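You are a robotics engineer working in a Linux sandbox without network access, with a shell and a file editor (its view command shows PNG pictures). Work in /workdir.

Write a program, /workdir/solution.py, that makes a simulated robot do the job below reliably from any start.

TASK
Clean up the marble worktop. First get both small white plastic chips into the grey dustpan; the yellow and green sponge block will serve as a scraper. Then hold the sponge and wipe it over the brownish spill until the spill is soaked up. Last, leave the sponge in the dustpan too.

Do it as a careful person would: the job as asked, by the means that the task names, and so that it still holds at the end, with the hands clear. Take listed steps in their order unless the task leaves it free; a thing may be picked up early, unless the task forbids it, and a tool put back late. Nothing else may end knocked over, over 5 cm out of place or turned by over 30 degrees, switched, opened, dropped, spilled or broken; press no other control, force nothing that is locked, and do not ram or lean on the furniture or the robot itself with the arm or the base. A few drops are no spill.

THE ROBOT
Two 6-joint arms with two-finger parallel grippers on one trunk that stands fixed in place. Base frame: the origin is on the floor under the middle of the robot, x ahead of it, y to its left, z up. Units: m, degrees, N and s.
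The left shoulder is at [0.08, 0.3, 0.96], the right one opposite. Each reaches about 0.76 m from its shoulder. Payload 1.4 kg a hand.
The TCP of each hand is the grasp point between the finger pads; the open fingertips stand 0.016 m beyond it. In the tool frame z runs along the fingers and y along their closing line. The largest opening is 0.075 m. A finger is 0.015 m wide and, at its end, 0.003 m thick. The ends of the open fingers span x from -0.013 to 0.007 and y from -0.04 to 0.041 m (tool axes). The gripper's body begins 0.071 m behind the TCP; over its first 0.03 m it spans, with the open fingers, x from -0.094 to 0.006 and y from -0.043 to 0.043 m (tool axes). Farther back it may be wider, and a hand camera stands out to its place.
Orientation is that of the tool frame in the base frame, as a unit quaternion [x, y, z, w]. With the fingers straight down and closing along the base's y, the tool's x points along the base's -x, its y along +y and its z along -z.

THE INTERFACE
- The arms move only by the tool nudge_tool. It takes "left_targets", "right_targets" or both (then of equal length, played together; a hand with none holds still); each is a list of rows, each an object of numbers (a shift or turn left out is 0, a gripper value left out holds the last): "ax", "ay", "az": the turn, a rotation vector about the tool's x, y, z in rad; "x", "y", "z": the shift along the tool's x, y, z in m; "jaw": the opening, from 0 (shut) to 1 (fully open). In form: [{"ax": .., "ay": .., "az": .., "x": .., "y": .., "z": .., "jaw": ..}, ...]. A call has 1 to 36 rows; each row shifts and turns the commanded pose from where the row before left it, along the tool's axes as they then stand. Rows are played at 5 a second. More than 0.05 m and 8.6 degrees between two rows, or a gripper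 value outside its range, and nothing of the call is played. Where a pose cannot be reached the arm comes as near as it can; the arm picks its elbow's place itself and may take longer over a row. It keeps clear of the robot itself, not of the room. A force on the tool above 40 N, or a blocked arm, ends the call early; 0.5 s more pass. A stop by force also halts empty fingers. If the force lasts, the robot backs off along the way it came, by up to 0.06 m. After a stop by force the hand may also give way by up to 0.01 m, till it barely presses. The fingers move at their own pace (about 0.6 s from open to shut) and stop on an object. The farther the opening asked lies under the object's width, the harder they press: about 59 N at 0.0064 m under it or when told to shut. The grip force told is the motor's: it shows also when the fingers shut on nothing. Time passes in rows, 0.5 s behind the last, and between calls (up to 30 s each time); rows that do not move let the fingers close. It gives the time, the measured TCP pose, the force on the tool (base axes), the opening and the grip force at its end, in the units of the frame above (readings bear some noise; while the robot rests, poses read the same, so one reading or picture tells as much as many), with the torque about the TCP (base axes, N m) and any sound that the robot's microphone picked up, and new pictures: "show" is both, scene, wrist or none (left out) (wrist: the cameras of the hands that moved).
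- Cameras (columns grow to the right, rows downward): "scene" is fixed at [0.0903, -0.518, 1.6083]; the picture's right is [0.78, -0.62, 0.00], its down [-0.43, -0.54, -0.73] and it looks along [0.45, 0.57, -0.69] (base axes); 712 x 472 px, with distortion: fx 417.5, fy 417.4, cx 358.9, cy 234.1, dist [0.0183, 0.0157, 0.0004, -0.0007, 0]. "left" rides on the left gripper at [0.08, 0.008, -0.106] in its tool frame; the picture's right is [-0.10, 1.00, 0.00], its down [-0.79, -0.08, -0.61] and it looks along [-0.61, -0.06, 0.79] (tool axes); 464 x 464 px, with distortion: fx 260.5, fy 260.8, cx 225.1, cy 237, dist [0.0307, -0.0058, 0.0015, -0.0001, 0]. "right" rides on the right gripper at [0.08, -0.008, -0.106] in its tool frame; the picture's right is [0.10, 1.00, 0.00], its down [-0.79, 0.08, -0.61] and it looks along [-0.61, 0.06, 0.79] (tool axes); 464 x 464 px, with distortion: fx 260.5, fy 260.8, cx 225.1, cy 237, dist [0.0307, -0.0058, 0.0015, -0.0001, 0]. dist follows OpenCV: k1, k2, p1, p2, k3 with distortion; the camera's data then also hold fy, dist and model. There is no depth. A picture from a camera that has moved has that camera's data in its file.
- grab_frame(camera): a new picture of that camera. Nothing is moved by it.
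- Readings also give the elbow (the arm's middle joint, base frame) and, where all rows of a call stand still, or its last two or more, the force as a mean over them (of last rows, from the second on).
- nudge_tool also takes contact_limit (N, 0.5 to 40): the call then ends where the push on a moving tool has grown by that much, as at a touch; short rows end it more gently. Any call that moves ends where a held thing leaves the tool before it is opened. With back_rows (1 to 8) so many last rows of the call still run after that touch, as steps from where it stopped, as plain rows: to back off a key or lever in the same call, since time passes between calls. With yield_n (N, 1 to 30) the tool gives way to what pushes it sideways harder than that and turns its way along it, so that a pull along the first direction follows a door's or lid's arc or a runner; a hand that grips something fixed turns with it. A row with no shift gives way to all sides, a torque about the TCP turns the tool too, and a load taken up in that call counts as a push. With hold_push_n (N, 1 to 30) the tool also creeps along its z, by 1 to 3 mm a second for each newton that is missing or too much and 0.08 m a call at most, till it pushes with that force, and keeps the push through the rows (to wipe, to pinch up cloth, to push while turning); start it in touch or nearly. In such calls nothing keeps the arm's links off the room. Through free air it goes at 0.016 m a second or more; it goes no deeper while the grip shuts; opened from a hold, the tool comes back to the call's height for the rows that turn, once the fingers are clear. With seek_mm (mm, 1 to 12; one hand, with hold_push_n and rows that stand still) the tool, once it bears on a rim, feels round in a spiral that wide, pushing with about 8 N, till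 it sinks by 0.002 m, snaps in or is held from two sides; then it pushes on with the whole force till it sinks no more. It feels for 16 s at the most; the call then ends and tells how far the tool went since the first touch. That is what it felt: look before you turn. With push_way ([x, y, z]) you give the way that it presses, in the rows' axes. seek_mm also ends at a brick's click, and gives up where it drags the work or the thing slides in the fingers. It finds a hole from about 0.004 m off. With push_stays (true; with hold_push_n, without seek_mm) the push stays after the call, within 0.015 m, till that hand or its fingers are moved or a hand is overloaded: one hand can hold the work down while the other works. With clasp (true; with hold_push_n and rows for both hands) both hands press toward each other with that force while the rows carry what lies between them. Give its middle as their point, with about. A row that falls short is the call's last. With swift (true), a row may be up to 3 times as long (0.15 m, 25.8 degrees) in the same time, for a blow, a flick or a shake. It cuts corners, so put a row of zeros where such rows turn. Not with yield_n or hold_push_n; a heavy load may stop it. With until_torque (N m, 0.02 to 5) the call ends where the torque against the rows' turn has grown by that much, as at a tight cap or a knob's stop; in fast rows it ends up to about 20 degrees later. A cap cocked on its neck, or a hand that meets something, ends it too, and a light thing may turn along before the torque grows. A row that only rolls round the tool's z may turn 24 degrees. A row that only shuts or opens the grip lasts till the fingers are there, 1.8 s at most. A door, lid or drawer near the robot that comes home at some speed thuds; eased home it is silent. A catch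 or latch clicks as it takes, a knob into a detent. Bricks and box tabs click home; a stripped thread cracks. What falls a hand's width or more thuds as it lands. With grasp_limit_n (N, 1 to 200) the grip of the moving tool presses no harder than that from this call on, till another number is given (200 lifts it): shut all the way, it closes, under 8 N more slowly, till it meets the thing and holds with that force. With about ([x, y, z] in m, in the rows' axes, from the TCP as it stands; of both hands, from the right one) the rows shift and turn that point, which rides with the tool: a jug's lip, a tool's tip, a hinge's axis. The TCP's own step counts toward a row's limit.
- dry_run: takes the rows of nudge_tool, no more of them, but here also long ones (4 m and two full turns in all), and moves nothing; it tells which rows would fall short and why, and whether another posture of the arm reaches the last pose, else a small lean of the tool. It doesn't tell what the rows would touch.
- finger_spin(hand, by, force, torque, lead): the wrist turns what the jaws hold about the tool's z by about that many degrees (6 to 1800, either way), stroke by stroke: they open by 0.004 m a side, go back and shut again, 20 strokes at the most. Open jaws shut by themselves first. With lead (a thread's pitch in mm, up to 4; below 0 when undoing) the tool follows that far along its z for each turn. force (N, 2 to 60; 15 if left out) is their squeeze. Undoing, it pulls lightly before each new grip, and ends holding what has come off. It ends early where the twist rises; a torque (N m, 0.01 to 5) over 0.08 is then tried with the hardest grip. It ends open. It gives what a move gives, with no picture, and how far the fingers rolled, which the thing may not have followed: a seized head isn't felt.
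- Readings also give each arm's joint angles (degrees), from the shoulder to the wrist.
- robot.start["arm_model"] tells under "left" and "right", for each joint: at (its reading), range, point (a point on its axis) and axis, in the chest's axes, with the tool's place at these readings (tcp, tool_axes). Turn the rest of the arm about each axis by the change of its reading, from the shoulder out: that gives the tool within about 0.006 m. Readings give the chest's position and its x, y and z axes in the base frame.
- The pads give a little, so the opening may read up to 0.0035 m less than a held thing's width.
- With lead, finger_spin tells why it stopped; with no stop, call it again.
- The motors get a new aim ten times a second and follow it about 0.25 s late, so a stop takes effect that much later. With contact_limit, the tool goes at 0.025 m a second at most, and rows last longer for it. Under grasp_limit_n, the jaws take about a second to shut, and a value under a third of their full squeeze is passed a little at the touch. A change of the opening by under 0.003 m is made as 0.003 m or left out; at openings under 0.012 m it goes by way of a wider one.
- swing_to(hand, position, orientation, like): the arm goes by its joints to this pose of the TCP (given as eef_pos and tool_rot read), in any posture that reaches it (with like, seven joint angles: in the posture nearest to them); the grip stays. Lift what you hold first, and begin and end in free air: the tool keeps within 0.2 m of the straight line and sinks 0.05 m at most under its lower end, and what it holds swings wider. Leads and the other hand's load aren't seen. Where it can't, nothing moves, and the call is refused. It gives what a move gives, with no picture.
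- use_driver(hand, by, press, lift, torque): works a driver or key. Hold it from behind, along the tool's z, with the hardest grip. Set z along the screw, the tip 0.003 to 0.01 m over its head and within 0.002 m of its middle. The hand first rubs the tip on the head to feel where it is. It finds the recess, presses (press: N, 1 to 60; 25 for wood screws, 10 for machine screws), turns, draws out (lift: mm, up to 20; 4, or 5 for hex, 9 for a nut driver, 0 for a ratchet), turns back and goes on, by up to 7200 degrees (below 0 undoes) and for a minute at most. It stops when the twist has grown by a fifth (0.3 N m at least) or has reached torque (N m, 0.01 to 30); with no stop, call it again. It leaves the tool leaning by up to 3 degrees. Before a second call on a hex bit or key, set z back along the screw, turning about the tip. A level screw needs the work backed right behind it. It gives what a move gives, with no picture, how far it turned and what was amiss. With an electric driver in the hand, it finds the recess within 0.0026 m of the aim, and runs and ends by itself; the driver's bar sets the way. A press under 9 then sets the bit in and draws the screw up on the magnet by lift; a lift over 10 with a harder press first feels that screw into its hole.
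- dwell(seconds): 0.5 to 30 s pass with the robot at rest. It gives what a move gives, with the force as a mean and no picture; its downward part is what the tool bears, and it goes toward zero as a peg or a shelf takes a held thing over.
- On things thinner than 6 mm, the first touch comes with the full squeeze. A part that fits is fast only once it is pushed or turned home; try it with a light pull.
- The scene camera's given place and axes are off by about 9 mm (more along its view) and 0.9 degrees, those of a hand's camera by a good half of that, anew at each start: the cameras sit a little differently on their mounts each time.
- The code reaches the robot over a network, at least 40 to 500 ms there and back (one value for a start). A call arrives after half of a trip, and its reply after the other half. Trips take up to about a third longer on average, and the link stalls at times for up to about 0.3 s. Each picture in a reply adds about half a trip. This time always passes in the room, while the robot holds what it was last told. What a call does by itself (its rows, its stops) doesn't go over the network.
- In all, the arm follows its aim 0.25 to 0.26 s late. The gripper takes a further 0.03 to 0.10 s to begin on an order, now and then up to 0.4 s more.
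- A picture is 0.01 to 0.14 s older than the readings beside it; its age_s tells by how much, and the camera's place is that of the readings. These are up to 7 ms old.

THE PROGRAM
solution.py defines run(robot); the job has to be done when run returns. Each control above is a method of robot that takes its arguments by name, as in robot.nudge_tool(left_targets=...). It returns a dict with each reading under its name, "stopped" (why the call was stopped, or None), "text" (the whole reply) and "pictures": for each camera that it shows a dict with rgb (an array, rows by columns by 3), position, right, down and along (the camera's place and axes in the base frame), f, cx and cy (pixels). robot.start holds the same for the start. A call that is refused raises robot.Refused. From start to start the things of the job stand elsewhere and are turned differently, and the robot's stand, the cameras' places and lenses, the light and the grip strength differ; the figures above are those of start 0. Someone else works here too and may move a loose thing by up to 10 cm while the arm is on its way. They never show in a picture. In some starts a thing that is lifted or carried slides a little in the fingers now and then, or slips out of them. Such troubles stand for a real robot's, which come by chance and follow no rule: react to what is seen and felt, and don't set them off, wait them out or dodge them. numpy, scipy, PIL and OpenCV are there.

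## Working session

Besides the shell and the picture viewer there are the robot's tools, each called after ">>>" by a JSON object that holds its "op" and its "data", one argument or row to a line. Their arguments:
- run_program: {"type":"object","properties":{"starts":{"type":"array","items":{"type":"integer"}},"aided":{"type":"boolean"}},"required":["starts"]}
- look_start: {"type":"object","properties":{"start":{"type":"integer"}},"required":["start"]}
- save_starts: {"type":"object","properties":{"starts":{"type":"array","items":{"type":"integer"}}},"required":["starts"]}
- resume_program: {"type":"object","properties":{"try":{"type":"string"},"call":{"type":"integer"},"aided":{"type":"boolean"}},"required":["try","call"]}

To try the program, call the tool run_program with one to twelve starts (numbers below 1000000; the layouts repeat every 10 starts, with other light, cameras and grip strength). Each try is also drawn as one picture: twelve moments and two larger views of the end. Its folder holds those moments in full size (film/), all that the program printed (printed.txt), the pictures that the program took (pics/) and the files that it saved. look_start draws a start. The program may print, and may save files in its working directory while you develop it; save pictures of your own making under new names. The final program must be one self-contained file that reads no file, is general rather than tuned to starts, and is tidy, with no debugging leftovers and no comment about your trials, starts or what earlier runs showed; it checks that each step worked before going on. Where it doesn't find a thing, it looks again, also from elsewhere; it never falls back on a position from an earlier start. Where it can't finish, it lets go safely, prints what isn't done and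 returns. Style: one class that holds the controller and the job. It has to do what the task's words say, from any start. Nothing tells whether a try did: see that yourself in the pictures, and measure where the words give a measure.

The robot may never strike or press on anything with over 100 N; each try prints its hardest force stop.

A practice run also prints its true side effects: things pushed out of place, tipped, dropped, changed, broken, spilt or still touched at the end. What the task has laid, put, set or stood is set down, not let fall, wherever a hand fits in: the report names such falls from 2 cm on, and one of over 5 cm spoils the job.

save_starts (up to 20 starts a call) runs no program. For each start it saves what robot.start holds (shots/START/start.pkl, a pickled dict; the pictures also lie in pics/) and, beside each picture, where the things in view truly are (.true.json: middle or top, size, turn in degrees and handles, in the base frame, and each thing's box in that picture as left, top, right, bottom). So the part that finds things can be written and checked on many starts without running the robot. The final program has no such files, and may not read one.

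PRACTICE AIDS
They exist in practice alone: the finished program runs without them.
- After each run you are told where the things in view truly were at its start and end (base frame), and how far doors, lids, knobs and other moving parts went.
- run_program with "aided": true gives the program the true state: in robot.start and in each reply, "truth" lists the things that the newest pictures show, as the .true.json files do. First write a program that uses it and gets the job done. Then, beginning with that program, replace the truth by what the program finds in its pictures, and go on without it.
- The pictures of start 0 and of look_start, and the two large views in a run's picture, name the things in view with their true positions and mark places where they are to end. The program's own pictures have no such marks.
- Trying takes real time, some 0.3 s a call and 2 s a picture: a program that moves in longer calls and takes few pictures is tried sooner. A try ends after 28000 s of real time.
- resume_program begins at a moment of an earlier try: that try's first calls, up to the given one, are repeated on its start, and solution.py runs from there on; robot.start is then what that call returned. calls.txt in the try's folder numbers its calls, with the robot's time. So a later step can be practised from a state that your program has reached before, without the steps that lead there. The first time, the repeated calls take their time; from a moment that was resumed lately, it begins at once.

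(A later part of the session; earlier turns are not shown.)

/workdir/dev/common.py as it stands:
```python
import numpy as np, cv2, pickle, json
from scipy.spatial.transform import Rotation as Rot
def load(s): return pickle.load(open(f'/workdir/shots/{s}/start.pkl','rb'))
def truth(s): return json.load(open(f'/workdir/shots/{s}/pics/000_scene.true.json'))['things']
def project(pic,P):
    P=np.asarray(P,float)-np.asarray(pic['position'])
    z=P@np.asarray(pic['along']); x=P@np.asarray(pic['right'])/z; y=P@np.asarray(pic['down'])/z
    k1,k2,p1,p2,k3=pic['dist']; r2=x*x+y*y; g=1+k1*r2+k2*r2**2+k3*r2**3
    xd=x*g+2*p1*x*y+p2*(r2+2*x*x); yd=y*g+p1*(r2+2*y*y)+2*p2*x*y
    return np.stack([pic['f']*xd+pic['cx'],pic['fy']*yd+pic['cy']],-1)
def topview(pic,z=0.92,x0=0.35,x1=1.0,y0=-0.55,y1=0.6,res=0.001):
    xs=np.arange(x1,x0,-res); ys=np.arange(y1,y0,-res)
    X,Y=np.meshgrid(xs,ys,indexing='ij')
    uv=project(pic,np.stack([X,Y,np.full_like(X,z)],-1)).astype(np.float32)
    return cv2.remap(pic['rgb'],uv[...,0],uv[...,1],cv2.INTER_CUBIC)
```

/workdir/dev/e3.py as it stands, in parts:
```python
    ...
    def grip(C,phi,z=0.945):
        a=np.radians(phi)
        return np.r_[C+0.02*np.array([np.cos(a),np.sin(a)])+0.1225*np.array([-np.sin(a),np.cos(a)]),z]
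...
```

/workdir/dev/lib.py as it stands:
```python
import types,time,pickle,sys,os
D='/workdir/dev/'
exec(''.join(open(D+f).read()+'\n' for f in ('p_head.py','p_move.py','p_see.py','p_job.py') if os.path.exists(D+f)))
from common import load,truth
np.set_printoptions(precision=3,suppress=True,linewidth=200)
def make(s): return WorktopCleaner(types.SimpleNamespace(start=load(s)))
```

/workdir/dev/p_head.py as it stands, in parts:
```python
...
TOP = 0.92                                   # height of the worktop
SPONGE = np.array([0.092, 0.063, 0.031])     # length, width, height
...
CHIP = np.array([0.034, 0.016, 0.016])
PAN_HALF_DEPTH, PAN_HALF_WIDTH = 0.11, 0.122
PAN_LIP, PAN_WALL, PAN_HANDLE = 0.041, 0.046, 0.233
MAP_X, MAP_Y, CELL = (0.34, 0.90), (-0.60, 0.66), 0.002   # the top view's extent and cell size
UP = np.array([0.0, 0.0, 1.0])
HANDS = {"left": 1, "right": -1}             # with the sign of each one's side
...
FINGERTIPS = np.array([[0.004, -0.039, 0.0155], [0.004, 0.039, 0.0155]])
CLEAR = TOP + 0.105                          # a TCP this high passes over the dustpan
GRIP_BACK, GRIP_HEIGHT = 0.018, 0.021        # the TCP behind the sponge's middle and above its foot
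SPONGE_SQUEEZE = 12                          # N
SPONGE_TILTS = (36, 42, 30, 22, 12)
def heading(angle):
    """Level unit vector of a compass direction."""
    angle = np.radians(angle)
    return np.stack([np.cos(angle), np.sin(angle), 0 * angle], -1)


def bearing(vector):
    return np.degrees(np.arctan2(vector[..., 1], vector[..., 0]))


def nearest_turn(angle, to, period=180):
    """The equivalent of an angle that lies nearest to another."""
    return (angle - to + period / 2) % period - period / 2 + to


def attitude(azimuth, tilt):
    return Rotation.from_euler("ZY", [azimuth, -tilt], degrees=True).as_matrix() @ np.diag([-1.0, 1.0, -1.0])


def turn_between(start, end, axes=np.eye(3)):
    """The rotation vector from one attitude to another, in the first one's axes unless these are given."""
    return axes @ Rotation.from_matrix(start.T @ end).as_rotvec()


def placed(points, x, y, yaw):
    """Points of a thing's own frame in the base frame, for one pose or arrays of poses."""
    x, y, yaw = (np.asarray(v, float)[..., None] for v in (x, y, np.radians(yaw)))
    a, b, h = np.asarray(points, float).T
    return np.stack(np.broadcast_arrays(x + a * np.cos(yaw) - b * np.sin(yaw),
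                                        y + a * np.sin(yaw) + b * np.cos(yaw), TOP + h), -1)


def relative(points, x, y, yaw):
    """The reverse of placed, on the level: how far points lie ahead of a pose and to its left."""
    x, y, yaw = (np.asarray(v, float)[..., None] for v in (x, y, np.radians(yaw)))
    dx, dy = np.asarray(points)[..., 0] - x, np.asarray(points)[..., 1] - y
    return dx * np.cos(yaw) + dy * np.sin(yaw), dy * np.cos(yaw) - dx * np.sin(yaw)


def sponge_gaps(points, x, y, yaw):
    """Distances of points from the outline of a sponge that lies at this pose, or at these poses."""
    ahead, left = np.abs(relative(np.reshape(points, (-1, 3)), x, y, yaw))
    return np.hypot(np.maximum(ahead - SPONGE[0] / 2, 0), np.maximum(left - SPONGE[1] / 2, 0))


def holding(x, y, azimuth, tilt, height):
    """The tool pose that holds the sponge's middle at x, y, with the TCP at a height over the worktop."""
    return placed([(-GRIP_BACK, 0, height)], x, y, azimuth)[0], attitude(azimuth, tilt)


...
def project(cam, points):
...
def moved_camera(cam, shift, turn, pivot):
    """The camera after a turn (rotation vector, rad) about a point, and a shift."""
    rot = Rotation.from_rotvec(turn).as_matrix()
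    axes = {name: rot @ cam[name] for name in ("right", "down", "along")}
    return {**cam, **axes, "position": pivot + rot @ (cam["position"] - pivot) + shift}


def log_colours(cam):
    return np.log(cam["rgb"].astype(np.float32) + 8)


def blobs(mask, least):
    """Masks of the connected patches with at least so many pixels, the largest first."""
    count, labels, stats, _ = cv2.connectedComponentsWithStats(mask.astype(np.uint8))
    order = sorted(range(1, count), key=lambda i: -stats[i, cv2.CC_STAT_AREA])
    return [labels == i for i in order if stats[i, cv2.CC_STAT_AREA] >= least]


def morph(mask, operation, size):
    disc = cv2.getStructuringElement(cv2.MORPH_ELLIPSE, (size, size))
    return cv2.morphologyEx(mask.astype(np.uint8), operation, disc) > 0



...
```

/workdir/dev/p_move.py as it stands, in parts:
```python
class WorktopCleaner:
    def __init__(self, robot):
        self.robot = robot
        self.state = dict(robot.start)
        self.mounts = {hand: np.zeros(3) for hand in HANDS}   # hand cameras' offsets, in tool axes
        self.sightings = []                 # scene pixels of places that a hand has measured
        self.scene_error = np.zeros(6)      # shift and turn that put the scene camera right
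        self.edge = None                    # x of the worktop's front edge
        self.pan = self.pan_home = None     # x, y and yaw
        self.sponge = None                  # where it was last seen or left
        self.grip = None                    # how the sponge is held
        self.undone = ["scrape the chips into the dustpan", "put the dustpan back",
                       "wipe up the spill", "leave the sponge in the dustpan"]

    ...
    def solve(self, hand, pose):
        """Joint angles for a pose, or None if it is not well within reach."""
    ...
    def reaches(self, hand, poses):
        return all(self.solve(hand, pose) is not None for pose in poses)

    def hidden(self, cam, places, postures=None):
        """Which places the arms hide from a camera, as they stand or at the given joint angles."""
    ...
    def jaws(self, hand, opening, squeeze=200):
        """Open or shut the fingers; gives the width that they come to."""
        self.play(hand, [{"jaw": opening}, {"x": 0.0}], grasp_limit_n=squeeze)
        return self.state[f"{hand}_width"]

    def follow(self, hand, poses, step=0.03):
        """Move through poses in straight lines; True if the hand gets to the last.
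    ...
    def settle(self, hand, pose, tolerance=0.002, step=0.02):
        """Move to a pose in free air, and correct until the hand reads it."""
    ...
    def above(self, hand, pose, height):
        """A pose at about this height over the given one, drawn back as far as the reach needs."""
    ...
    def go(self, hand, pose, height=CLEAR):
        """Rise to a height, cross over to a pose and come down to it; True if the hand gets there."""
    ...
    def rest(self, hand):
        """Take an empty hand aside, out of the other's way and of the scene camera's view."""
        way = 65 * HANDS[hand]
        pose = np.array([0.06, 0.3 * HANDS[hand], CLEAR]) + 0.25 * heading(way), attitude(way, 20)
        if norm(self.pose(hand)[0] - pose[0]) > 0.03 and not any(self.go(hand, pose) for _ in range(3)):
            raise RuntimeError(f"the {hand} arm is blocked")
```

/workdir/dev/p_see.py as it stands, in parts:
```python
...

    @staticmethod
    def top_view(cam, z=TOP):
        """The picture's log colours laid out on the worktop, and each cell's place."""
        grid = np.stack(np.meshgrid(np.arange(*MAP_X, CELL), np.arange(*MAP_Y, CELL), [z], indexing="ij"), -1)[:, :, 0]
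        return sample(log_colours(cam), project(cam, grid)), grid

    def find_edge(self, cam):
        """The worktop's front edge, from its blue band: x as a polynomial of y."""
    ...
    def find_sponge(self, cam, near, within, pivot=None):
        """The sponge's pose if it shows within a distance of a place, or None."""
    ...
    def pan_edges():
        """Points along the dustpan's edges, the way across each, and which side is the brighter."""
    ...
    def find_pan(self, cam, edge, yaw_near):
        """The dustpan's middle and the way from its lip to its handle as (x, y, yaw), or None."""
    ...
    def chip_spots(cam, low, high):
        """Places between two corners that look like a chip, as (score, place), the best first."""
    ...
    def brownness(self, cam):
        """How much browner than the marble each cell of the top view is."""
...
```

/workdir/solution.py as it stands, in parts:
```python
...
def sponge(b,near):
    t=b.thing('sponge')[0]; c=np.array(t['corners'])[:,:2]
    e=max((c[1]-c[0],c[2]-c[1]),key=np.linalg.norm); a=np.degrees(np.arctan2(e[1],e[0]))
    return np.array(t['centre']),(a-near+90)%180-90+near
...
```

```bash
cd /workdir/dev; cat > p_job.py <<'E'
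    # ------------------------------------------------------------------ looking for things

    def picture(self, name):
        """A new picture, with the camera's place put right as far as that is known."""
        cam = self.robot.grab_frame(camera=name)["pictures"][name]
        if name == "scene":
            return moved_camera(cam, self.scene_error[:3], self.scene_error[3:], cam["position"])
        return {**cam, "position": cam["position"] + self.pose(name)[1] @ self.mounts[name]}

    def views(self, hand, ys):
        """The scene camera's view and then, as long as more are asked for, a hand's from above these y."""
        yield self.picture("scene")
        for y in ys:
            spot = np.array([(self.edge or MAP_X[0] + 0.1) - 0.01, y, CLEAR + 0.06])
            azimuth = bearing(spot - [0.06, 0.3 * HANDS[hand], 0]) / 2
            if self.go(hand, (spot, attitude(azimuth, 25)), spot[2]):
                position, rotation = self.pose(hand)
                yield moved_camera(self.picture(hand), 0, rotation @ self.leans[hand], position)

    def lookout(self, hand, places):
        """Take the held sponge to where the arm hides the least of these places."""
        cam, side = self.robot.start["pictures"]["scene"], HANDS[hand]
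        options = []
        for i, y in enumerate((0.45, 0.53, 0.61, 0.05)):
            pose = holding(self.edge + 0.07, side * y, side * (y - 0.3) * 100, self.grip["tilt"], 0.06 if i < 3 else 0.1)
            joints = self.solve(hand, pose)
            if joints is not None:
                options.append((self.hidden(cam, places, {hand: joints}).mean() + 0.01 * i, pose))
        return self.carry(hand, min(options, key=lambda option: option[0])[1])

    def locate_edge(self):
        for cam in self.views("left", (0.3, 0.1)):
            line = self.find_edge(cam)
            if line is not None:
                self.edge = float(np.polyval(line, 0.05))
                return
        raise RuntimeError("the worktop's edge can't be found")

    def locate_pan(self):
        self.rest("left")
        expected = 0 if self.pan is None else self.pan[2]
        for cam in self.views("left", (0.2, 0.05)):
            for yaw in (expected, 45, 90):
                pan = self.find_pan(cam, self.edge, yaw)
                if pan is not None:
                    self.pan = pan
                    return
        raise RuntimeError("the dustpan can't be found")

    def sponge_in(self, cam):
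        return self.find_sponge(cam, np.array([self.edge + 0.12, 0.0, TOP]), (0.16, 0.7))

    def locate_sponge(self, hand):
        self.rest(hand)
        for cam in self.views(hand, HANDS[hand] * np.array([0.4, 0.2, 0.0, 0.55])):
            self.sponge = self.sponge_in(cam)
            if self.sponge:
                return
        raise RuntimeError("the sponge can't be found")

    def sight_sponge(self, hand):
        """Measure the sponge from close by with a hand's camera."""
        position, rotation = self.pose(hand)
        self.sponge = self.find_sponge(self.picture(hand), position, 0.2, position)
        if self.sponge and self.sponge["whole"] and self.sponge["misfit"] < 0.005:
            self.leans[hand] = rotation.T @ [*self.sponge["lean"], 0]
        return self.sponge

    def in_pan(self, places, margin=0.0):
        ahead, left = relative(places, *self.pan)
        return (np.abs(ahead) < PAN_HALF_DEPTH - margin) & (np.abs(left) < PAN_HALF_WIDTH)

    def pan_walls(self):
        """Points along the top of the dustpan's walls and handle."""
        points, _, signed = self.pan_edges()
        handle = np.linspace((PAN_HALF_DEPTH, 0, PAN_WALL), (PAN_HANDLE, 0, PAN_WALL + 0.015), 16)
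        return placed(np.vstack([points[32:], handle]), *self.pan)

    def chips_in(self, cam, known=()):
        """The two likeliest chips in a picture; known ones that the arms hide are kept."""
        rims = project(cam, self.pan_walls())
        chips = [chip for chip in known if self.hidden(cam, chip)]
        for score, spot in self.chip_spots(cam, (self.edge - 0.04, -0.55), (self.edge + 0.27, self.pan[1] + 0.09)):
            ahead, _ = relative(spot, *self.pan)
            inside = self.in_pan(spot)[0]
            pixel, width = project(cam, spot + CHIP[2] * UP), cam["f"] * CHIP[1] / norm(spot - cam["position"])
            possible = ahead < 0.08 if inside else spot[0] > self.edge and ahead < 0
            on_wall = score < 0.42 and norm(rims - pixel, axis=1).min() < 0.6 * width
            if score > (0.15 if inside else 0.22) and possible and not on_wall and not self.hidden(cam, spot):
                chips += [spot] if all(norm(spot - chip) > 0.015 for chip in chips) else []
        return chips[:2]

    def locate_chips(self):
        chips = []
        for cam in self.views("right", (-0.2, -0.38, -0.05)):
            chips += [new for new in self.chips_in(cam) if all(norm(new - chip) > 0.035 for chip in chips)]
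            if len(chips) >= 2:
                self.chips = chips[:2]
                return self.rest("right")
        raise RuntimeError("the chips can't be found")

    def spill_in(self, cam):
        """The places on the open worktop that are stained brown."""
        tint, grid = self.brownness(cam)
        near = (np.abs(grid[..., 0] - self.edge - 0.13) < 0.12) & ~self.in_pan(grid, -0.005)
        if self.spill is not None:
            near &= norm(grid - self.spill.mean(0), axis=2) < 0.075
        stain = morph(near & (tint > 0.15) & (tint < 0.45), cv2.MORPH_OPEN, 3)
        stain[stain] = ~self.hidden(cam, grid[stain])
        patches = blobs(stain, 12)
        return grid[np.any(patches if self.spill is not None else patches[:1], 0)] if patches else np.empty((0, 3))

    # ------------------------------------------------------------------ camera corrections

    def align_hand_camera(self, hand):
        """Correct a hand camera's place by where it shows the fingertips."""
        for y in (0.3, 0.2, 0.4):
            if not self.go(hand, (np.array([self.edge - 0.02, y * HANDS[hand], CLEAR]), attitude(0, 16))):
                continue
            self.jaws(hand, 0.2)
            narrow = self.picture(hand)
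            self.jaws(hand, 1.0)
            shift = self.fingertip_shift(self.picture(hand), narrow, self.pose(hand))
            if shift is not None:
                self.mounts[hand] += shift
                return

    def align_scene_camera(self, hand):
        """Correct the scene camera by where a hand measures the sponge, if it lies still meanwhile."""
        for _ in range(3):
            before = self.sponge_in(self.picture("scene"))
            self.sponge = before or self.sponge
            self.hover(hand, SPONGE_TILTS)
            self.rest(hand)
            cam = self.picture("scene")
            after = self.sponge_in(cam)
            if not after:
                return
            if before and norm(before["at"] - after["at"]) < 0.005:
                break
        places = [np.r_[sponge["at"][:2], TOP + SPONGE[2]] for sponge in (after, self.sponge)]
        self.sightings.append((project(cam, places[0]), places[1]))
        pixels, places = map(np.array, zip(*self.sightings))
        given = self.robot.start["pictures"]["scene"]

        def misses(error):
            view = moved_camera(given, error[:3], error[3:], given["position"])
            return np.r_[(project(view, places) - pixels).ravel() / 1.5, error / np.repeat([0.012, 0.016], 3)]

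        self.scene_error = least_squares(misses, np.zeros(6), x_scale=0.01).x
        self.locate_edge()

    # ------------------------------------------------------------------ the sponge

    def hover(self, hand, tilts):
        """Bring the open hand over the sponge, wherever that has got to; gives the azimuth and tilt."""
        for _ in range(6):
            if not self.sponge:
                self.locate_sponge(hand)
            (x, y, _), yaw = self.sponge["at"], self.sponge["yaw"]
            extra = self.sponge["standing"] * (SPONGE[1] - SPONGE[2]) + self.in_reach_of_pan(x, y) * 0.02
            azimuth = nearest_turn(yaw, bearing(self.sponge["at"] - [0.06, 0.3 * HANDS[hand], 0]))
            options = [(a, tilt) for tilt in tilts for a in (azimuth, azimuth - np.copysign(180, azimuth))]
            choice = next((option for option in options if self.reaches(
                hand, [holding(x, y, *option, height) for height in (GRIP_HEIGHT, 0.06 + extra)])), None)
            if choice is None:
                raise RuntimeError("the sponge is out of reach")
            self.go(hand, holding(x, y, *choice, 0.07 + extra))
            if self.sight_sponge(hand) and norm(self.sponge["at"][:2] - [x, y]) < 0.02:
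                if abs(nearest_turn(self.sponge["yaw"] - yaw, 0)) < 15:
                    return choice
        raise RuntimeError("the hand can't get over the sponge")

    def in_reach_of_pan(self, x, y):
        return self.pan is not None and bool(norm(self.pan_walls()[:, :2] - [x, y], axis=1).min() < 0.06)

    def topple_sponge(self, hand, azimuth, tilt):
        """Tip a sponge that stands on its side over, so that its green face is up again."""
        middle, green_side = self.sponge["at"], heading(self.sponge["yaw"] + 90)
        start, end = (holding(*(middle + reach * green_side)[:2], azimuth, tilt, 0.062) for reach in (0.04, -0.025))
        self.jaws(hand, 0.0)
        if self.go(hand, start):
            self.follow(hand, [end], 0.008)
        self.follow(hand, [self.above(hand, self.pose(hand), CLEAR)])
        self.jaws(hand, 1.0)
        self.sponge = None

    def take_sponge(self, hand, tilts):
        """Grip the sponge across its width. The fingers clear it by little, so the camera guides them."""
        for _ in range(5):
            azimuth, tilt = self.hover(hand, tilts)
            if self.sponge["standing"]:
                self.topple_sponge(hand, azimuth, tilt)
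                continue
            for _ in range(4):
                (x, y, foot), azimuth = self.sponge["at"], nearest_turn(self.sponge["yaw"], azimuth)
                foot = np.clip(foot - TOP, -0.004, 0.012)
                self.settle(hand, holding(x, y, azimuth, tilt, foot + SPONGE[2] + 0.02), 0.003)
                if not self.sight_sponge(hand) or self.sponge["standing"]:
                    break
                ahead, left = relative(self.pose(hand)[0], *self.sponge["at"][:2], azimuth)
                skew = nearest_turn(self.sponge["yaw"] - bearing(self.pose(hand)[1][:, 1]) - 90, 0)
                if abs(left) < 0.002 and abs(ahead + GRIP_BACK) < 0.008 and abs(skew) < 4:
                    self.follow(hand, [holding(*self.sponge["at"][:2], azimuth, tilt, foot + GRIP_HEIGHT)], 0.008)
                    self.jaws(hand, 0.0, SPONGE_SQUEEZE)
                    position = self.pose(hand)[0]
                    self.grip = {"hand": hand, "tilt": tilt, "height": position[2] - TOP}
                    self.follow(hand, [(position + 0.025 * UP, self.pose(hand)[1])], 0.012)
                    if self.holds_sponge(hand):
                        return
                    break
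            self.let_go(hand)
        raise RuntimeError("the sponge can't be gripped")

    def holds_sponge(self, hand):
        """Whether the sponge sits flat between the fingers, as their width and the camera tell."""
        if self.grip is None or not 0.012 < self.state[f"{hand}_width"] < 0.06:
            return False
        position = self.pose(hand)[0]
        cam = self.picture(hand)
        for masks in self.sponge_masks(cam):
            outline = masks[1]
            first = self.grip.setdefault("outline", outline)
            print("IOU", (outline & first).sum() / (outline | first).sum(), outline.sum(), masks[0].sum())
            return outline.sum() > 4000 and (outline & first).sum() > 0.7 * (outline | first).sum()
        return False

    def let_go(self, hand):
        """Open the hand and lift it off."""
        self.jaws(hand, 1.0)
        self.grip = None
        position, rotation = self.pose(hand)
        self.follow(hand, [(np.r_[position[:2], max(position[2], TOP + 0.07)], rotation)], 0.015)

    def held(self, x, y, azimuth, lift):
        """The tool pose that has the held sponge at x, y with its foot this far over the worktop."""
        return holding(x, y, azimuth, self.grip["tilt"], self.grip["height"] + lift)

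    def carry(self, hand, pose):
        """Carry the sponge to a pose, low unless the dustpan is in the way. False if it slipped."""
        way = np.linspace(self.pose(hand)[0], pose[0], 12)
        passes_pan = self.pan is not None and any(self.in_reach_of_pan(x, y) for x, y, _ in way)
        self.go(hand, pose, TOP + self.grip["height"] + (0.078 if passes_pan else 0.035))
        return self.still_holds(hand)

    def still_holds(self, hand):
        """Check the grip. A sponge that has slid is set down for a new grip, a lost one is looked for."""
        if self.holds_sponge(hand):
            return True
        position, rotation = self.pose(hand)
        if self.state[f"{hand}_width"] > 0.008 and not self.in_reach_of_pan(*position[:2]):
            self.follow(hand, [(np.r_[position[:2], TOP + self.grip["height"] + 0.004], rotation)], 0.01)
        self.let_go(hand)
        self.sight_sponge(hand)
        return False

    def place_sponge(self, hand, x, y, azimuth, floor=0.0):
        """Bring the sponge to a spot, and see that it lies there."""
        tilts = [tilt for tilt in SPONGE_TILTS
                 if self.reaches(hand, [holding(x, y, azimuth, tilt, height) for height in (GRIP_HEIGHT, 0.06)])]
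        for _ in range(5):
            if not self.grip:
                self.take_sponge(hand, tilts)
            if not self.carry(hand, self.held(x, y, azimuth, 0.025)):
                continue
            self.settle(hand, self.held(x, y, azimuth, floor + 0.012), 0.004)
            self.follow(hand, [self.held(x, y, azimuth, floor - 0.001)], 0.006)
            self.let_go(hand)
            if self.sight_sponge(hand) and not self.sponge["standing"] and norm(self.sponge["at"][:2] - [x, y]) < 0.025:
                return
        raise RuntimeError("the sponge can't be set down where it belongs")

    def park_sponge(self):
        """Lay the sponge on the left, clear of the turning dustpan."""
        self.place_sponge("left", self.edge + 0.07, 0.45, 10)

    def handover_spot(self):
        """A free spot before the dustpan's mouth that both hands reach."""
        spots = np.array(list(product(self.edge + np.arange(0.05, 0.14, 0.01), np.arange(-0.16, 0.05, 0.01), (-30, -15, 0))))
        lip = placed(self.pan_edges()[0][:16], *self.pan)
        outside = [chip for chip in self.chips if not self.in_pan(chip)]
        room = np.minimum(sponge_gaps(outside, *spots.T).min(1, initial=1) - CHIP[0] / 2, sponge_gaps(lip, *spots.T).min(1))
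        costs = -np.minimum(room, 0.02) * 20 + np.abs(spots[:, 0] - self.edge - 0.06) + self.in_pan(spots)
        costs += 0.3 * np.abs(spots[:, 1] + 0.04) + 0.0005 * np.abs(spots[:, 2] + 15)
        for spot in spots[np.argsort(costs)[:200]]:
            if all(self.reaches(hand, [holding(*spot, 42, height) for height in (0.07, GRIP_HEIGHT)]) for hand in HANDS):
                return spot
        raise RuntimeError("there is no room to pass the sponge from hand to hand")

    # ------------------------------------------------------------------ the dustpan

    @staticmethod
    def pan_grip(pan, depth, tilt, lift=0.0):
        """The tool pose that pinches the left wall. Lifted, it is canted against the sag of the far side."""
        position = placed([(depth - PAN_HALF_DEPTH, PAN_HALF_WIDTH, 0.025 + lift)], *pan)[0]
        cant = 1.0 if 0 < lift < 0.04 else 0.0
        turn = Rotation.from_euler("ZX", [pan[2], -4 * cant], degrees=True).as_matrix()
        return position, turn @ attitude(0, tilt - 2 * cant)

    def plan_pan_leg(self, way):
        """The grip that takes the dustpan farthest along a way, as depth, tilt and the poses it covers."""
        best = None, None, []
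        for depth, tilt in product((0.13, 0.115, 0.1), (36, 42, 25, 12, 4)):
            covered = []
            if self.reaches("left", [self.pan_grip(way[0], depth, tilt, 0.045)]):
                for pan in way:
                    if not self.reaches("left", [self.pan_grip(pan, depth, tilt, lift) for lift in (0.0, 0.022, 0.045)]):
                        break
                    covered.append(pan)
            if len(covered) > len(best[2]):
                best = depth, tilt, covered
            if len(covered) == len(way):
                break
        if len(best[2]) < 2:
            raise RuntimeError("the dustpan is out of reach")
        return best

    def move_pan(self, goal, pivot):
        """Lift the dustpan to a goal, turning it at a pivot; a long turn takes more than one grip."""
        doubted = False
        for _ in range(7):
            self.locate_pan()
            if self.pan_untouched:
                self.pan_home = self.pan
            if norm((self.pan - goal)[:2]) < 0.022 and abs((self.pan - goal)[2]) < 8:
                return
            turns = np.linspace(self.pan[2], goal[2], int(abs(goal[2] - self.pan[2]) / 10) + 2)
            way = [self.pan, *[np.r_[pivot, yaw] for yaw in turns if abs(turns[0] - turns[-1]) > 15], goal]
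            depth, tilt, way = self.plan_pan_leg(way)
            if not self.go("left", self.pan_grip(self.pan, depth, tilt, 0.045)):
                continue
            seen = self.find_pan(self.picture("scene"), self.edge, self.pan[2])
            doubted = not doubted and seen is not None and norm((seen - self.pan)[:2]) > 0.015
            if not doubted:
                self.lift_pan_along(way, depth, tilt)
        raise RuntimeError("the dustpan can't be brought to its place")

    def lift_pan_along(self, way, depth, tilt):
        self.follow("left", [self.pan_grip(way[0], depth, tilt)], 0.012)
        if 0.001 < self.jaws("left", 0.0) < 0.01:
            self.pan_untouched = False
            self.follow("left", [self.pan_grip(way[0], depth, tilt, 0.022)], 0.008)
            if self.follow("left", [self.pan_grip(pan, depth, tilt, 0.022) for pan in way[1:]], 0.018):
                self.follow("left", [self.pan_grip(way[-1], depth, tilt, 0.022)])
                self.follow("left", [self.pan_grip(way[-1], depth, tilt)], 0.008)
                self.pan = way[-1]
            elif self.state["left_width"] > 0.001:
                position, rotation = self.pose("left")
                self.follow("left", [(np.r_[position[:2], TOP + 0.025], rotation)], 0.008)
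        self.let_go("left")

    # ------------------------------------------------------------------ scraping

    def loose_chips(self):
        return [chip for chip in self.chips if not self.in_pan(chip, 0.05)]

    def stroke(self, chip, way_out, way_in, side, offset, depth):
        """A chip's curved track into the pan, and the x, y and azimuth of the sponge that pushes it.

        The track leaves in one direction and crosses the lip in another, at a distance to the
        left of the lip's middle. The chip rides offset from the middle of the sponge's long side.
        """
        past = max(0.01, relative(chip, *self.pan)[0][0] + PAN_HALF_DEPTH + 0.03)
        entry = placed([(past - PAN_HALF_DEPTH, side, 0)], *self.pan)[0]
        first, last = heading(way_out), heading(self.pan[2] + way_in)
        span = norm(entry - chip) / 3
        t = np.linspace(0, 1, 20)[:, None]
        curve = ((1 - t) ** 3 * chip + 3 * t * (1 - t) ** 2 * (chip + span * first)
                 + 3 * t ** 2 * (1 - t) * (entry - span * last) + t ** 3 * entry)
        run_in = np.linspace(entry, entry + last * max(depth - past, 0.01) / np.cos(np.radians(way_in)), 5)[1:]
        track = np.vstack([chip - 0.028 * first, curve, run_in])
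        ways = bearing(np.gradient(track, axis=0))
        middles = track - (SPONGE[1] / 2 + 0.011) * heading(ways) - offset * heading(ways - 90)
        return track, np.c_[middles[:, :2], ways - 90]

    def stroke_cost(self, track, poses, other, walls):
        """How much a stroke bends, and what it risks with the edge, the other chip, the walls and clutter."""
        inland = track[1:, 0] - self.edge
        cost = 0.012 * np.abs(np.diff(poses[:, 2])).sum() + 100 * max(0, min(inland[0], 0.07) - inland.min())
        cost += 150 * max(0, 0.06 - inland[0]) * max(0, 0.5 + np.sin(np.radians(poses[0, 2])))
        cost += 400 * max(0, 0.012 - sponge_gaps(walls, *poses.T).min())
        clutter = sponge_gaps(self.clutter, *poses.T).min(0, initial=1)
        cost += 100 * max(0, 0.015 - clutter.min(initial=1)) + 0.1 * (clutter == 0).sum()
        if other is not None and not self.in_pan(other, 0.04):
            gaps = sponge_gaps(other, *poses.T)[:, 0] - CHIP[0] / 2
            ahead, left = relative(other, *poses[np.argmax(gaps < 0.004)])
            cost += 600 * max(0, 0.012 - gaps[0])
            if gaps.min() < 0.004 and abs(ahead) < 0.03 and left > 0:
                cost += 1.5
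            else:
                cost += 250 * max(0, 0.012 - gaps.min()) * (2 if other[0] - self.edge < 0.07 else 1)
        return cost

    def plan_stroke(self, tilt):
        """The safest stroke within the right arm's reach, as its cost and the sponge's poses."""
        walls, options, ends = self.pan_walls()[::2], [], {}
        for chip in self.loose_chips():
            other = next((each for each in self.chips if each is not chip), None)
            for shape in product(range(40, 151, 10), (12, 24), (-0.06, -0.045, -0.03, -0.01, 0.02), (0.005, 0.016, 0.027)):
                cost = self.stroke_cost(*self.stroke(chip, *shape, 0.105), other, walls)
                cost += 12 * abs(shape[2] + 0.05) + 30 * abs(shape[3] - 0.016) + 2 * abs(chip[1] - self.pan[1])
                options += [(cost + 25 * (0.105 - depth), chip, (*shape, depth)) for depth in (0.105, 0.09, 0.075)]
        for cost, chip, shape in sorted(options, key=lambda option: option[0])[:1500]:
            poses = self.stroke(chip, *shape)[1]
            for i, height in ((-1, 0.05), (0, 0.055), (0, GRIP_HEIGHT), (7, GRIP_HEIGHT), (14, GRIP_HEIGHT)):
                key = (*np.round(poses[i], 3), height)
                if key not in ends:
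                    ends[key] = self.reaches("right", [holding(*poses[i], tilt, height)])
                if not ends[key]:
                    break
            else:
                return cost, poses
        return np.inf, None

    def update_chips(self, known):
        """See where the pan and the chips are now; True if a loose chip is not where it was."""
        cam, before = self.picture("scene"), self.loose_chips()
        if not self.hidden(cam, self.pan_walls()).mean() > 0.2:
            pan = self.find_pan(cam, self.edge, self.pan[2])
            self.pan = self.pan if pan is None else pan
        self.chips = self.chips_in(cam, known)
        return any(all(norm(old - new) > 0.015 for new in self.chips) for old in before)

    def scrape_once(self):
        cost, poses = self.plan_stroke(self.grip["tilt"])
        if poses is None:
            raise RuntimeError("a chip is out of reach")
        if not self.carry("right", self.held(*poses[0], 0.03)):
            return
        self.settle("right", self.held(*poses[0], 0.004), 0.003, 0.01)
        on_lip = relative(poses, *self.pan)[0] > -PAN_HALF_DEPTH - 0.065
        way = [self.held(*pose, 0.006 if raised else 0.004) for pose, raised in zip(poses, on_lip)]
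        length = np.cumsum(norm(np.diff(poses[:, :2], axis=0), axis=1))
        for leg in np.split(np.arange(1, len(way)), np.flatnonzero(np.diff(length // 0.07)) + 1):
            if not self.follow("right", [way[i] for i in leg[::-2][::-1]], 0.014):
                break
        else:
            back = poses[-1, :2] - 0.015 * heading(poses[-1, 2] + 90)[:2]
            self.follow("right", [self.held(*back, poses[-1, 2], 0.012)])
        lane = np.linspace(self.chips[0], np.r_[self.pan[:2], TOP], 10)
        if self.still_holds("right"):
            self.lookout("right", np.vstack([lane, self.chips]))
        if not self.grip:
            self.rest("right")
        self.update_chips([chip for chip in self.chips if sponge_gaps(chip, *poses.T).min() > CHIP[0]])

    def scrape_chips(self):
        for _ in range(8):
            if not self.loose_chips():
                if self.grip:
                    self.place_sponge("right", *self.handover_spot())
                self.rest("right")
                self.update_chips([])
                if not self.loose_chips():
                    return
            if not self.grip:
                self.take_sponge("right", (42,))
                self.update_chips(self.chips)
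            self.scrape_once()
        raise RuntimeError("a chip won't go into the dustpan")

    # ------------------------------------------------------------------ wiping

    def wipe_spill(self):
        for cam in self.views("left", (0.25, 0.1)):
            stain = self.spill_in(cam)
            if len(stain) > 100:
                break
        else:
            raise RuntimeError("the spill can't be found")
        self.spill = stain
        for attempt in range(8):
            if not self.grip:
                self.take_sponge("left", (42,))
            if self.wipe(stain, 0.004 + 0.001 * attempt) and self.lookout("left", self.spill):
                stain = self.spill_in(self.picture("scene"))
                print("STAIN", len(stain), len(self.spill))
                if not len(stain):
                    return
        raise RuntimeError("the spill doesn't go away")

    def wipe(self, stain, press):
        """Rub the sponge to and fro over a stain, in lanes side by side."""
        low, high = stain.min(0), stain.max(0)
        ys = np.linspace(low[1] + 0.008, high[1] - 0.008, 3)
        walls = self.pan_walls()
        ys = np.maximum(ys, walls[:, 1].max() + SPONGE[1] / 2 + 0.012)
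        xs = low[0] + 0.005, high[0] - 0.005
        way = [(x, y) for y in ys for x in (*xs, *xs)]
        if not self.carry("left", self.held(*way[0], 0, 0.025)):
            return False
        self.settle("left", self.held(*way[0], 0, 0.008), 0.003, 0.01)
        self.follow("left", [self.held(x, y, 0, -press) for x, y in way[:1] + way], 0.014)
        self.follow("left", [self.held(*way[-1], 0, 0.03)], 0.015)
        return self.still_holds("left")

    # ------------------------------------------------------------------ the job

    def spot_in_pan(self):
        """The place on the dustpan's floor that has the most room for the sponge."""
        offsets = np.array(list(product(np.arange(-0.03, 0.041, 0.01), np.arange(-0.06, 0.061, 0.01), (0, -15, -30))))
        spots = np.c_[placed(offsets * [1, 1, 0], *self.pan)[:, :2], offsets[:, 2] + self.pan[2]]
        room = np.minimum(sponge_gaps(self.chips, *spots.T).min(1, initial=1) - CHIP[0] / 2,
                          sponge_gaps(self.pan_walls(), *spots.T).min(1) - 0.012)
        costs = -np.minimum(room, 0.015) * 10 + norm(offsets[:, :2], axis=1) - 0.0003 * offsets[:, 2]
        for spot in spots[np.argsort(costs)]:
            if self.reaches("left", [holding(*spot, 42, height) for height in (0.06, GRIP_HEIGHT)]):
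                return spot
        raise RuntimeError("the dustpan is out of reach")

    def work(self):
        for hand in HANDS:
            position, rotation = self.pose(hand)
            self.follow(hand, [(np.r_[position[:2], TOP + 0.08], rotation)], 0.045)
            self.rest(hand)
        self.locate_edge()
        for hand in HANDS:
            self.align_hand_camera(hand)
            self.rest(hand)
        self.align_scene_camera("left")
        self.locate_pan()
        self.park_sponge()

        pivot = np.array([self.edge + 0.068, PAN_HALF_DEPTH])
        self.move_pan(np.r_[pivot, 90], pivot)
        self.locate_chips()
        self.place_sponge("left", *self.handover_spot())
        self.rest("left")
        self.align_scene_camera("right")
        self.locate_pan()
        self.locate_chips()
        self.clutter = self.find_clutter(self.picture("scene"), self.edge)
        self.scrape_chips()
        self.undone.pop(0)

        self.park_sponge()
        self.move_pan(self.pan_home + [-0.004, 0, 0], pivot)
        self.update_chips([])
        if self.loose_chips():
            raise RuntimeError("a chip has come out of the dustpan")
        self.undone.pop(0)

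        self.wipe_spill()
        self.undone.pop(0)

        self.place_sponge("left", *self.spot_in_pan(), floor=0.003)
        self.undone.pop(0)

    def run(self):
        try:
            self.work()
        except (RuntimeError, self.robot.Refused) as trouble:
            print(f"Stopped: {trouble}. Not done: {'; '.join(self.undone)}.")
        self.clear_hands()

    def clear_hands(self):
        for hand in HANDS:
            position, rotation = self.pose(hand)
            if self.grip and self.grip["hand"] == hand:
                self.follow(hand, [(np.r_[position[:2], TOP + self.grip["height"] + 0.004], rotation)], 0.01)
            if self.state[f"{hand}_width"] < 0.07:
                self.let_go(hand)
            self.rest(hand)


def run(robot):
    WorktopCleaner(robot).run()
E
python3 - <<'E'
s=open('p_move.py').read()
s=s.replace('''        self.sightings''','''        self.leans = {hand: np.zeros(3) for hand in HANDS}    # hands' true attitudes less their readings
        self.sightings''',1)
s=s.replace('''        self.sponge = None ''','''        self.pan_untouched = True
        self.chips, self.clutter, self.spill = [], [], None
        self.sponge = None ''',1)
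open('p_move.py','w').write(s)
s=open('p_see.py').read()
s=s.replace('''    @staticmethod
    def sponge_masks''','''    def find_clutter(self, cam, edge):
        """Places at the back of the worktop that are too dark or too colourful for marble."""
        view, grid = (cells[::3, ::3] for cells in self.top_view(cam))
        shade = view.mean(2) - np.nanmedian(view)
        return grid[((np.ptp(view, axis=2) > 0.5) | (shade < -0.9)) & (np.abs(grid[..., 0] - edge - 0.27) < 0.07)
                    & (np.abs(grid[..., 1] + 0.25) < 0.27)]

    @staticmethod
    def fingertip_shift(wide, narrow, pose):
        """A hand camera's offset in tool axes, from pictures with wide and narrow jaws, or None."""
        position, rotation = pose
        darker = (log_colours(narrow) - log_colours(wide)).max(2) > 0.25
        fingers = np.argwhere(morph(darker, cv2.MORPH_OPEN, 2))[:, ::-1]
        tips = position + FINGERTIPS @ rotation.T
        seen = []
        for tip, root in zip(project(wide, tips), project(wide, tips - 0.02 * rotation[:, 2])):
            pixels = fingers[norm(fingers - tip, axis=1) < 36]
            if len(pixels) < 20:
                return None
            seen.append(pixels[np.argsort(pixels @ (root - tip))[:5]].mean(0))
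        fit = least_squares(lambda shift: np.r_[(project(wide, tips - rotation @ shift) - seen).ravel(), shift / 0.003],
                            np.zeros(3), x_scale=0.005)
        return fit.x if np.abs(fit.fun[:4]).max() < 3.5 and norm(fit.x) < 0.02 else None

    @staticmethod
    def sponge_masks''')
open('p_see.py','w').write(s)
E
cat > debug.py <<'E'


# ---------------- development hooks (not part of the final program)
import pickle, time, traceback, sys, zlib
np.set_printoptions(precision=3, suppress=True, linewidth=220)
def _short(v):
    if isinstance(v, dict): return '{cam}' if 'rgb' in v else '{' + ', '.join(f'{k}={_short(x)}' for k, x in v.items()) + '}'
    if isinstance(v, np.ndarray): return str(np.round(v, 4)) if v.size < 7 else f'<{v.shape}>'
    if isinstance(v, (tuple, list)): return '(' + ', '.join(_short(x) for x in v[:4]) + ')'
    if isinstance(v, (float, np.floating)): return '%.4g' % v
    return str(v)
class _Proxy:
    def __init__(s, robot): s.r = robot; s.start = robot.start; s.Refused = robot.Refused; s.n = 0; s.t = 0; s.log = []; s.truth = None; s.depth = 0; s.last = {}
    def nudge_tool(s, **k):
        o = s.r.nudge_tool(**k); s.n += 1; s.t = o['time']
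        h = 'left' if 'left_targets' in k else 'right'
        s.log.append(('move', s.n, h, k, {a: b for a, b in o.items() if a != 'pictures'}))
        if o['stopped'] or 'reach' in o['text'] or 'sound' in o['text']: print(' ' * s.depth, '!!', s.n, o['stopped'], [l for l in o['text'].split('\n') if not l.startswith(('left_', 'right_', 'chest', 'time'))][:3])
        return o
    def grab_frame(s, camera):
        o = s.r.grab_frame(camera=camera); s.n += 1
        if o.get('truth'):
            for i, t in enumerate(x for x in o['truth'] if x['name'] in ('dustpan', 'sponge', 'corner block')):
                if camera != 'scene' and t['name'] != 'sponge': continue
                txt = f"{t['name'][:6]} {t['centre']} {t.get('yaw', '')} {t.get('tilt', '')} {t.get('foot_top_z', t.get('top_z'))}"
                if t['name'] == 'dustpan': txt += ' C=' + str(np.array(t['centre']) + 0.0615 * heading(t['yaw']))
                if txt not in s.last: print(' ' * s.depth, '   TRUE', txt); s.last[txt] = 1
        s.log.append(('pic', s.n, camera, {a: b for a, b in o['pictures'][camera].items() if a != 'rgb'}, o.get('truth')))
        return o
def _wrap(name, mode):
    f = getattr(WorktopCleaner, name)
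    def g(self, *a, **k):
        p = self.robot
        if mode == 'in': print(' ' * p.depth + f'[{p.n} {p.t:.0f}s] {name}', *map(_short, a)); p.depth += 1
        t0 = time.process_time()
        try: r = f(self, *a, **k)
        finally:
            if mode == 'in': p.depth -= 1
        if mode == 'out': print(' ' * p.depth + f'[{p.n}] {name} ->', _short(r), '%.1fs' % (time.process_time() - t0) if time.process_time() - t0 > 1 else '')
        if mode == 'move':
            pos, R = self.pose(a[0]); goal = a[1][-1]
            e = (pos - goal[0]) * 1000
            if VERBOSE or not r: print(' ' * p.depth + f'[{p.n}] {a[0][0]} {r} at', pos, 'err', e.round(0), 'rot', np.degrees(turn_between(goal[1], R)).round(1), 'F', self.state[a[0] + '_wrist_force'], 'w', self.state[a[0] + '_width'])
        return r
    setattr(WorktopCleaner, name, g)
for _n in 'align_hand_camera align_scene_camera take_sponge place_sponge move_pan lift_pan_along scrape_once wipe topple_sponge lookout locate_sponge let_go'.split(): _wrap(_n, 'in')
for _n in 'jaws sight_sponge sponge_in chips_in plan_stroke handover_spot spot_in_pan find_pan find_edge holds_sponge spill_in'.split():
    if hasattr(WorktopCleaner, _n): _wrap(_n, 'out')
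_wrap('follow', 'move')
def run(robot):
    p = _Proxy(robot); j = WorktopCleaner(p)
    try: j.run()
    except Exception: traceback.print_exc(file=sys.stdout)
    print('mounts', j.mounts, 'leans', {h: np.degrees(v) for h, v in j.leans.items()}, 'scene', j.scene_error, 'edge', j.edge, 'undone', j.undone, 'time', p.t)
    pickle.dump(p.log, open('log.pkl', 'wb'))
E
cat > build.sh <<'E'
#!/bin/bash
# build.sh [debug|verbose]
cd /workdir/dev
python3 - "$1" <<'P'
import sys
parts=[open(f).read().strip('\n') for f in ('p_head.py','p_move.py','p_see.py','p_job.py')]
s=parts[0]+'\n\n\n'+'\n\n'.join(parts[1:])+'\n'
if sys.argv[1]: s+='VERBOSE=%s\n'%(sys.argv[1]=='verbose')+open('debug.py').read()
open('../solution.py','w').write(s); compile(s,'s','exec')
P
E
chmod +x build.sh; ./build.sh verbose
cat > t9.py <<'E'
from lib import *
l4=pickle.load(open('../runs/004_start5/log.pkl','rb'))
j=make(5); j.state.update(l4[24]); print(j.fingertip_shift(l4[24]['pictures']['right'],l4[25]['pictures']['right'],j.pose('right')))
for s in range(10):
    j=make(s); T=truth(s); j.edge=0.492 if s==1 else 0.442
    pan=[t for t in T if t['name']=='dustpan'][0]['centre']; home=np.array([pan[0]-0.0615,pan[1],0])
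    pivot=np.array([j.edge+0.068,0.11]); 
    for a,goal in ((home,np.r_[pivot,90]),(np.r_[pivot,90],home)):
      if s<2:
        j.pan=a
        for k in range(4):
            t0=time.time()
            turns = np.linspace(j.pan[2], goal[2], int(abs(goal[2] - j.pan[2]) / 10) + 2)
            way = [j.pan, *[np.r_[pivot, yaw] for yaw in turns if abs(turns[0] - turns[-1]) > 15], goal]
            d,t,w=j.plan_pan_leg(way); print('  leg',d,t,w[-1],'%.1fs'%(time.time()-t0)); j.pan=w[-1]
            if norm(j.pan-goal)<1e-6: break
    j.pan=np.r_[pivot,90]; j.chips=[np.r_[t['centre'][:2],TOP] for t in T if t['name']=='corner block']
    j.clutter=j.find_clutter(load(s)['pictures']['scene'],j.edge); t0=time.time()
    print(s,'hand',j.handover_spot(),'%.1fs'%(time.time()-t0),len(j.clutter),j.chips)
    for tilt in (42,36):
        ch=list(j.chips)
        for k in range(2):
            t0=time.time(); c,p=j.plan_stroke(tilt)
            if p is None: print('   none'); break
            print('   ',tilt,'%.2f'%c,p[0],p[10],p[-1],'%.1fs'%(time.time()-t0))
            i=int(np.argmin([norm(x[:2]-p[1,:2]-0.043*heading(p[1,2]+90)[:2]) for x in j.chips])); j.chips[i]=np.r_[p[-1,:2],TOP]+0.043*heading(p[-1,2]+90)
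        j.chips=ch
E
python3 t9.py
```

```text
None
  leg 0.13 36 [ 0.51  0.11 63.  ] 0.3s
  leg 0.13 4 [ 0.51  0.11 90.  ] 0.1s
  leg 0.115 4 [ 0.51  0.11 36.  ] 0.2s
  leg 0.13 36 [0.567 0.04  0.   ] 0.0s
0 hand [  0.502  -0.07  -15.   ] 0.0s 247 [array([ 0.648, -0.13 ,  0.92 ]), array([ 0.648, -0.298,  0.92 ])]
    42 0.86 [ 0.657 -0.202 20.   ] [ 0.622 -0.107 32.485] [ 0.53  0.06 24.  ] 0.2s
    42 0.97 [ 0.657 -0.37  20.   ] [ 0.596 -0.199 17.403] [ 0.528  0.06  12.   ] 0.1s
    36 1.04 [ 0.644 -0.202 10.   ] [ 0.627 -0.106 34.533] [ 0.53  0.06 24.  ] 0.3s
    36 1.04 [ 0.644 -0.37  10.   ] [ 0.61  -0.195 16.339] [ 0.515  0.06  24.   ] 0.1sTraceback (most recent call last):
  File "/workdir/dev/t9.py", line 15, in <module>
    d,t,w=j.plan_pan_leg(way); print('  leg',d,t,w[-1],'%.1fs'%(time.time()-t0)); j.pan=w[-1]
          ~~~~~~~~~~~~~~^^^^^
  File "<string>", line 812, in plan_pan_leg
RuntimeError: the dustpan is out of reach
```

```bash
cd /workdir/dev; cat > t10.py <<'E'
from lib import *
import lib
j=make(1); lib.ELBOW_LEAST=0.3
for g in (0.13,0.115,0.1):
  for tilt in (42,45,48):
    print(g,tilt,[None if (q:=j.solve('left',j.pan_grip(np.array([0.617,-0.06,0]),g,tilt,l))) is None else round(np.degrees(q[2])) for l in (0,0.022,0.045)])
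l4=pickle.load(open('../runs/004_start5/log.pkl','rb'))
w,n=l4[24]['pictures']['right'],l4[25]['pictures']['right']; j.state.update(l4[24]); p,R=j.pose('right')
im=w['rgb'].copy(); d=(log_colours(n)-log_colours(w)).max(2)>0.25; im2=im.copy(); im2[d]=(255,0,255)
for t in project(w,p+FINGERTIPS@R.T): cv2.circle(im,tuple(t.astype(int)),3,(255,255,0)); cv2.circle(im2,tuple(t.astype(int)),36,(255,255,0))
cv2.imwrite('/tmp/v.png',np.hstack([im,im2])[...,::-1])
E
python3 t10.py
```

```text
0.13 42 [None, None, None]
0.13 45 [29, None, None]
0.13 48 [43, 31, None]
0.115 42 [30, None, None]
0.115 45 [43, 32, None]
0.115 48 [52, 44, 37]
0.1 42 [44, 32, None]
0.1 45 [52, 44, 37]
0.1 48 [60, 53, 47]
```

View /tmp/v.png

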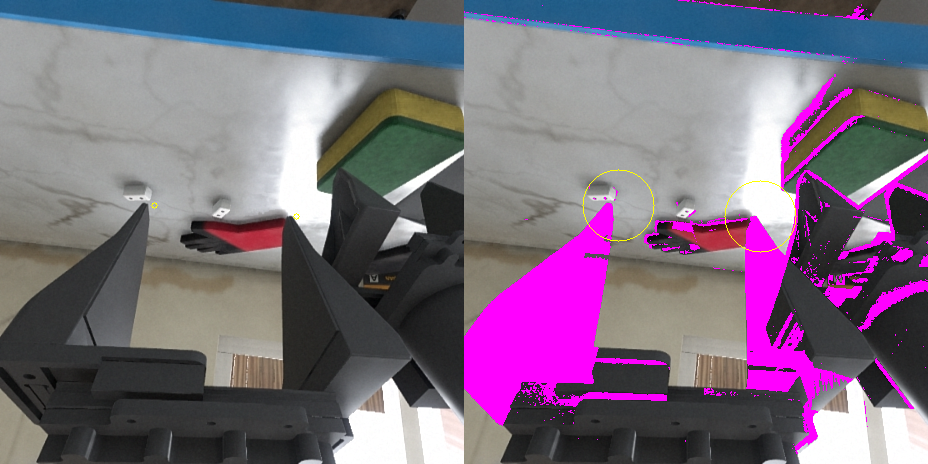

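```bash
cd /workdir/dev; python3 - <<'E'
s=open('p_see.py').read()
s=s.replace('''        darker = (log_colours(narrow) - log_colours(wide)).max(2) > 0.25
        fingers = np.argwhere(morph(darker, cv2.MORPH_OPEN, 2))[:, ::-1]
''','''        darker = (log_colours(narrow) - log_colours(wide)).max(2) > 0.25
        rows, columns = np.indices(darker.shape)
''')
s=s.replace('''            pixels = fingers[norm(fingers - tip, axis=1) < 36]
            if len(pixels) < 20:
                return None
''','''            finger = blobs(darker & (np.hypot(columns - tip[0], rows - tip[1]) < 36), 40)
            if not finger:
                return None
            pixels = np.argwhere(finger[0])[:, ::-1]
''')
open('p_see.py','w').write(s)
s=open('p_job.py').read()
s=s.replace('(36, 42, 25, 12, 4))','(36, 42, 45, 25, 12, 4))').replace('PAN_HALF_WIDTH, 0.025 + lift)','PAN_HALF_WIDTH, 0.008 + 0.13 * depth + lift)')
open('p_job.py','w').write(s)
E
python3 t9.py; ./build.sh verbose
```

```text
[-0.     0.005 -0.   ]
  leg 0.13 36 [ 0.51  0.11 63.  ] 0.4s
  leg 0.13 4 [ 0.51  0.11 90.  ] 0.1s
  leg 0.115 4 [ 0.51  0.11 36.  ] 0.2s
  leg 0.13 36 [0.567 0.04  0.   ] 0.0s
0 hand [  0.502  -0.07  -15.   ] 0.0s 247 [array([ 0.648, -0.13 ,  0.92 ]), array([ 0.648, -0.298,  0.92 ])]
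    42 0.86 [ 0.657 -0.202 20.   ] [ 0.622 -0.107 32.485] [ 0.53  0.06 24.  ] 0.2s
    42 0.97 [ 0.657 -0.37  20.   ] [ 0.596 -0.199 17.403] [ 0.528  0.06  12.   ] 0.1s
    36 1.04 [ 0.644 -0.202 10.   ] [ 0.627 -0.106 34.533] [ 0.53  0.06 24.  ] 0.3s
    36 1.04 [ 0.644 -0.37  10.   ] [ 0.61  -0.195 16.339] [ 0.515  0.06  24.   ] 0.1s
  leg 0.1 45 [ 0.56  0.11 54.  ] 0.1s
  leg 0.13 36 [ 0.56  0.11 63.  ] 0.3s
  leg 0.13 36 [ 0.56  0.11 63.  ] 0.2s
  leg 0.13 36 [ 0.56  0.11 63.  ] 0.2sTraceback (most recent call last):
  File "/workdir/dev/t9.py", line 15, in <module>
    d,t,w=j.plan_pan_leg(way); print('  leg',d,t,w[-1],'%.1fs'%(time.time()-t0)); j.pan=w[-1]
          ~~~~~~~~~~~~~~^^^^^
  File "<string>", line 813, in plan_pan_leg
RuntimeError: the dustpan is out of reach
```

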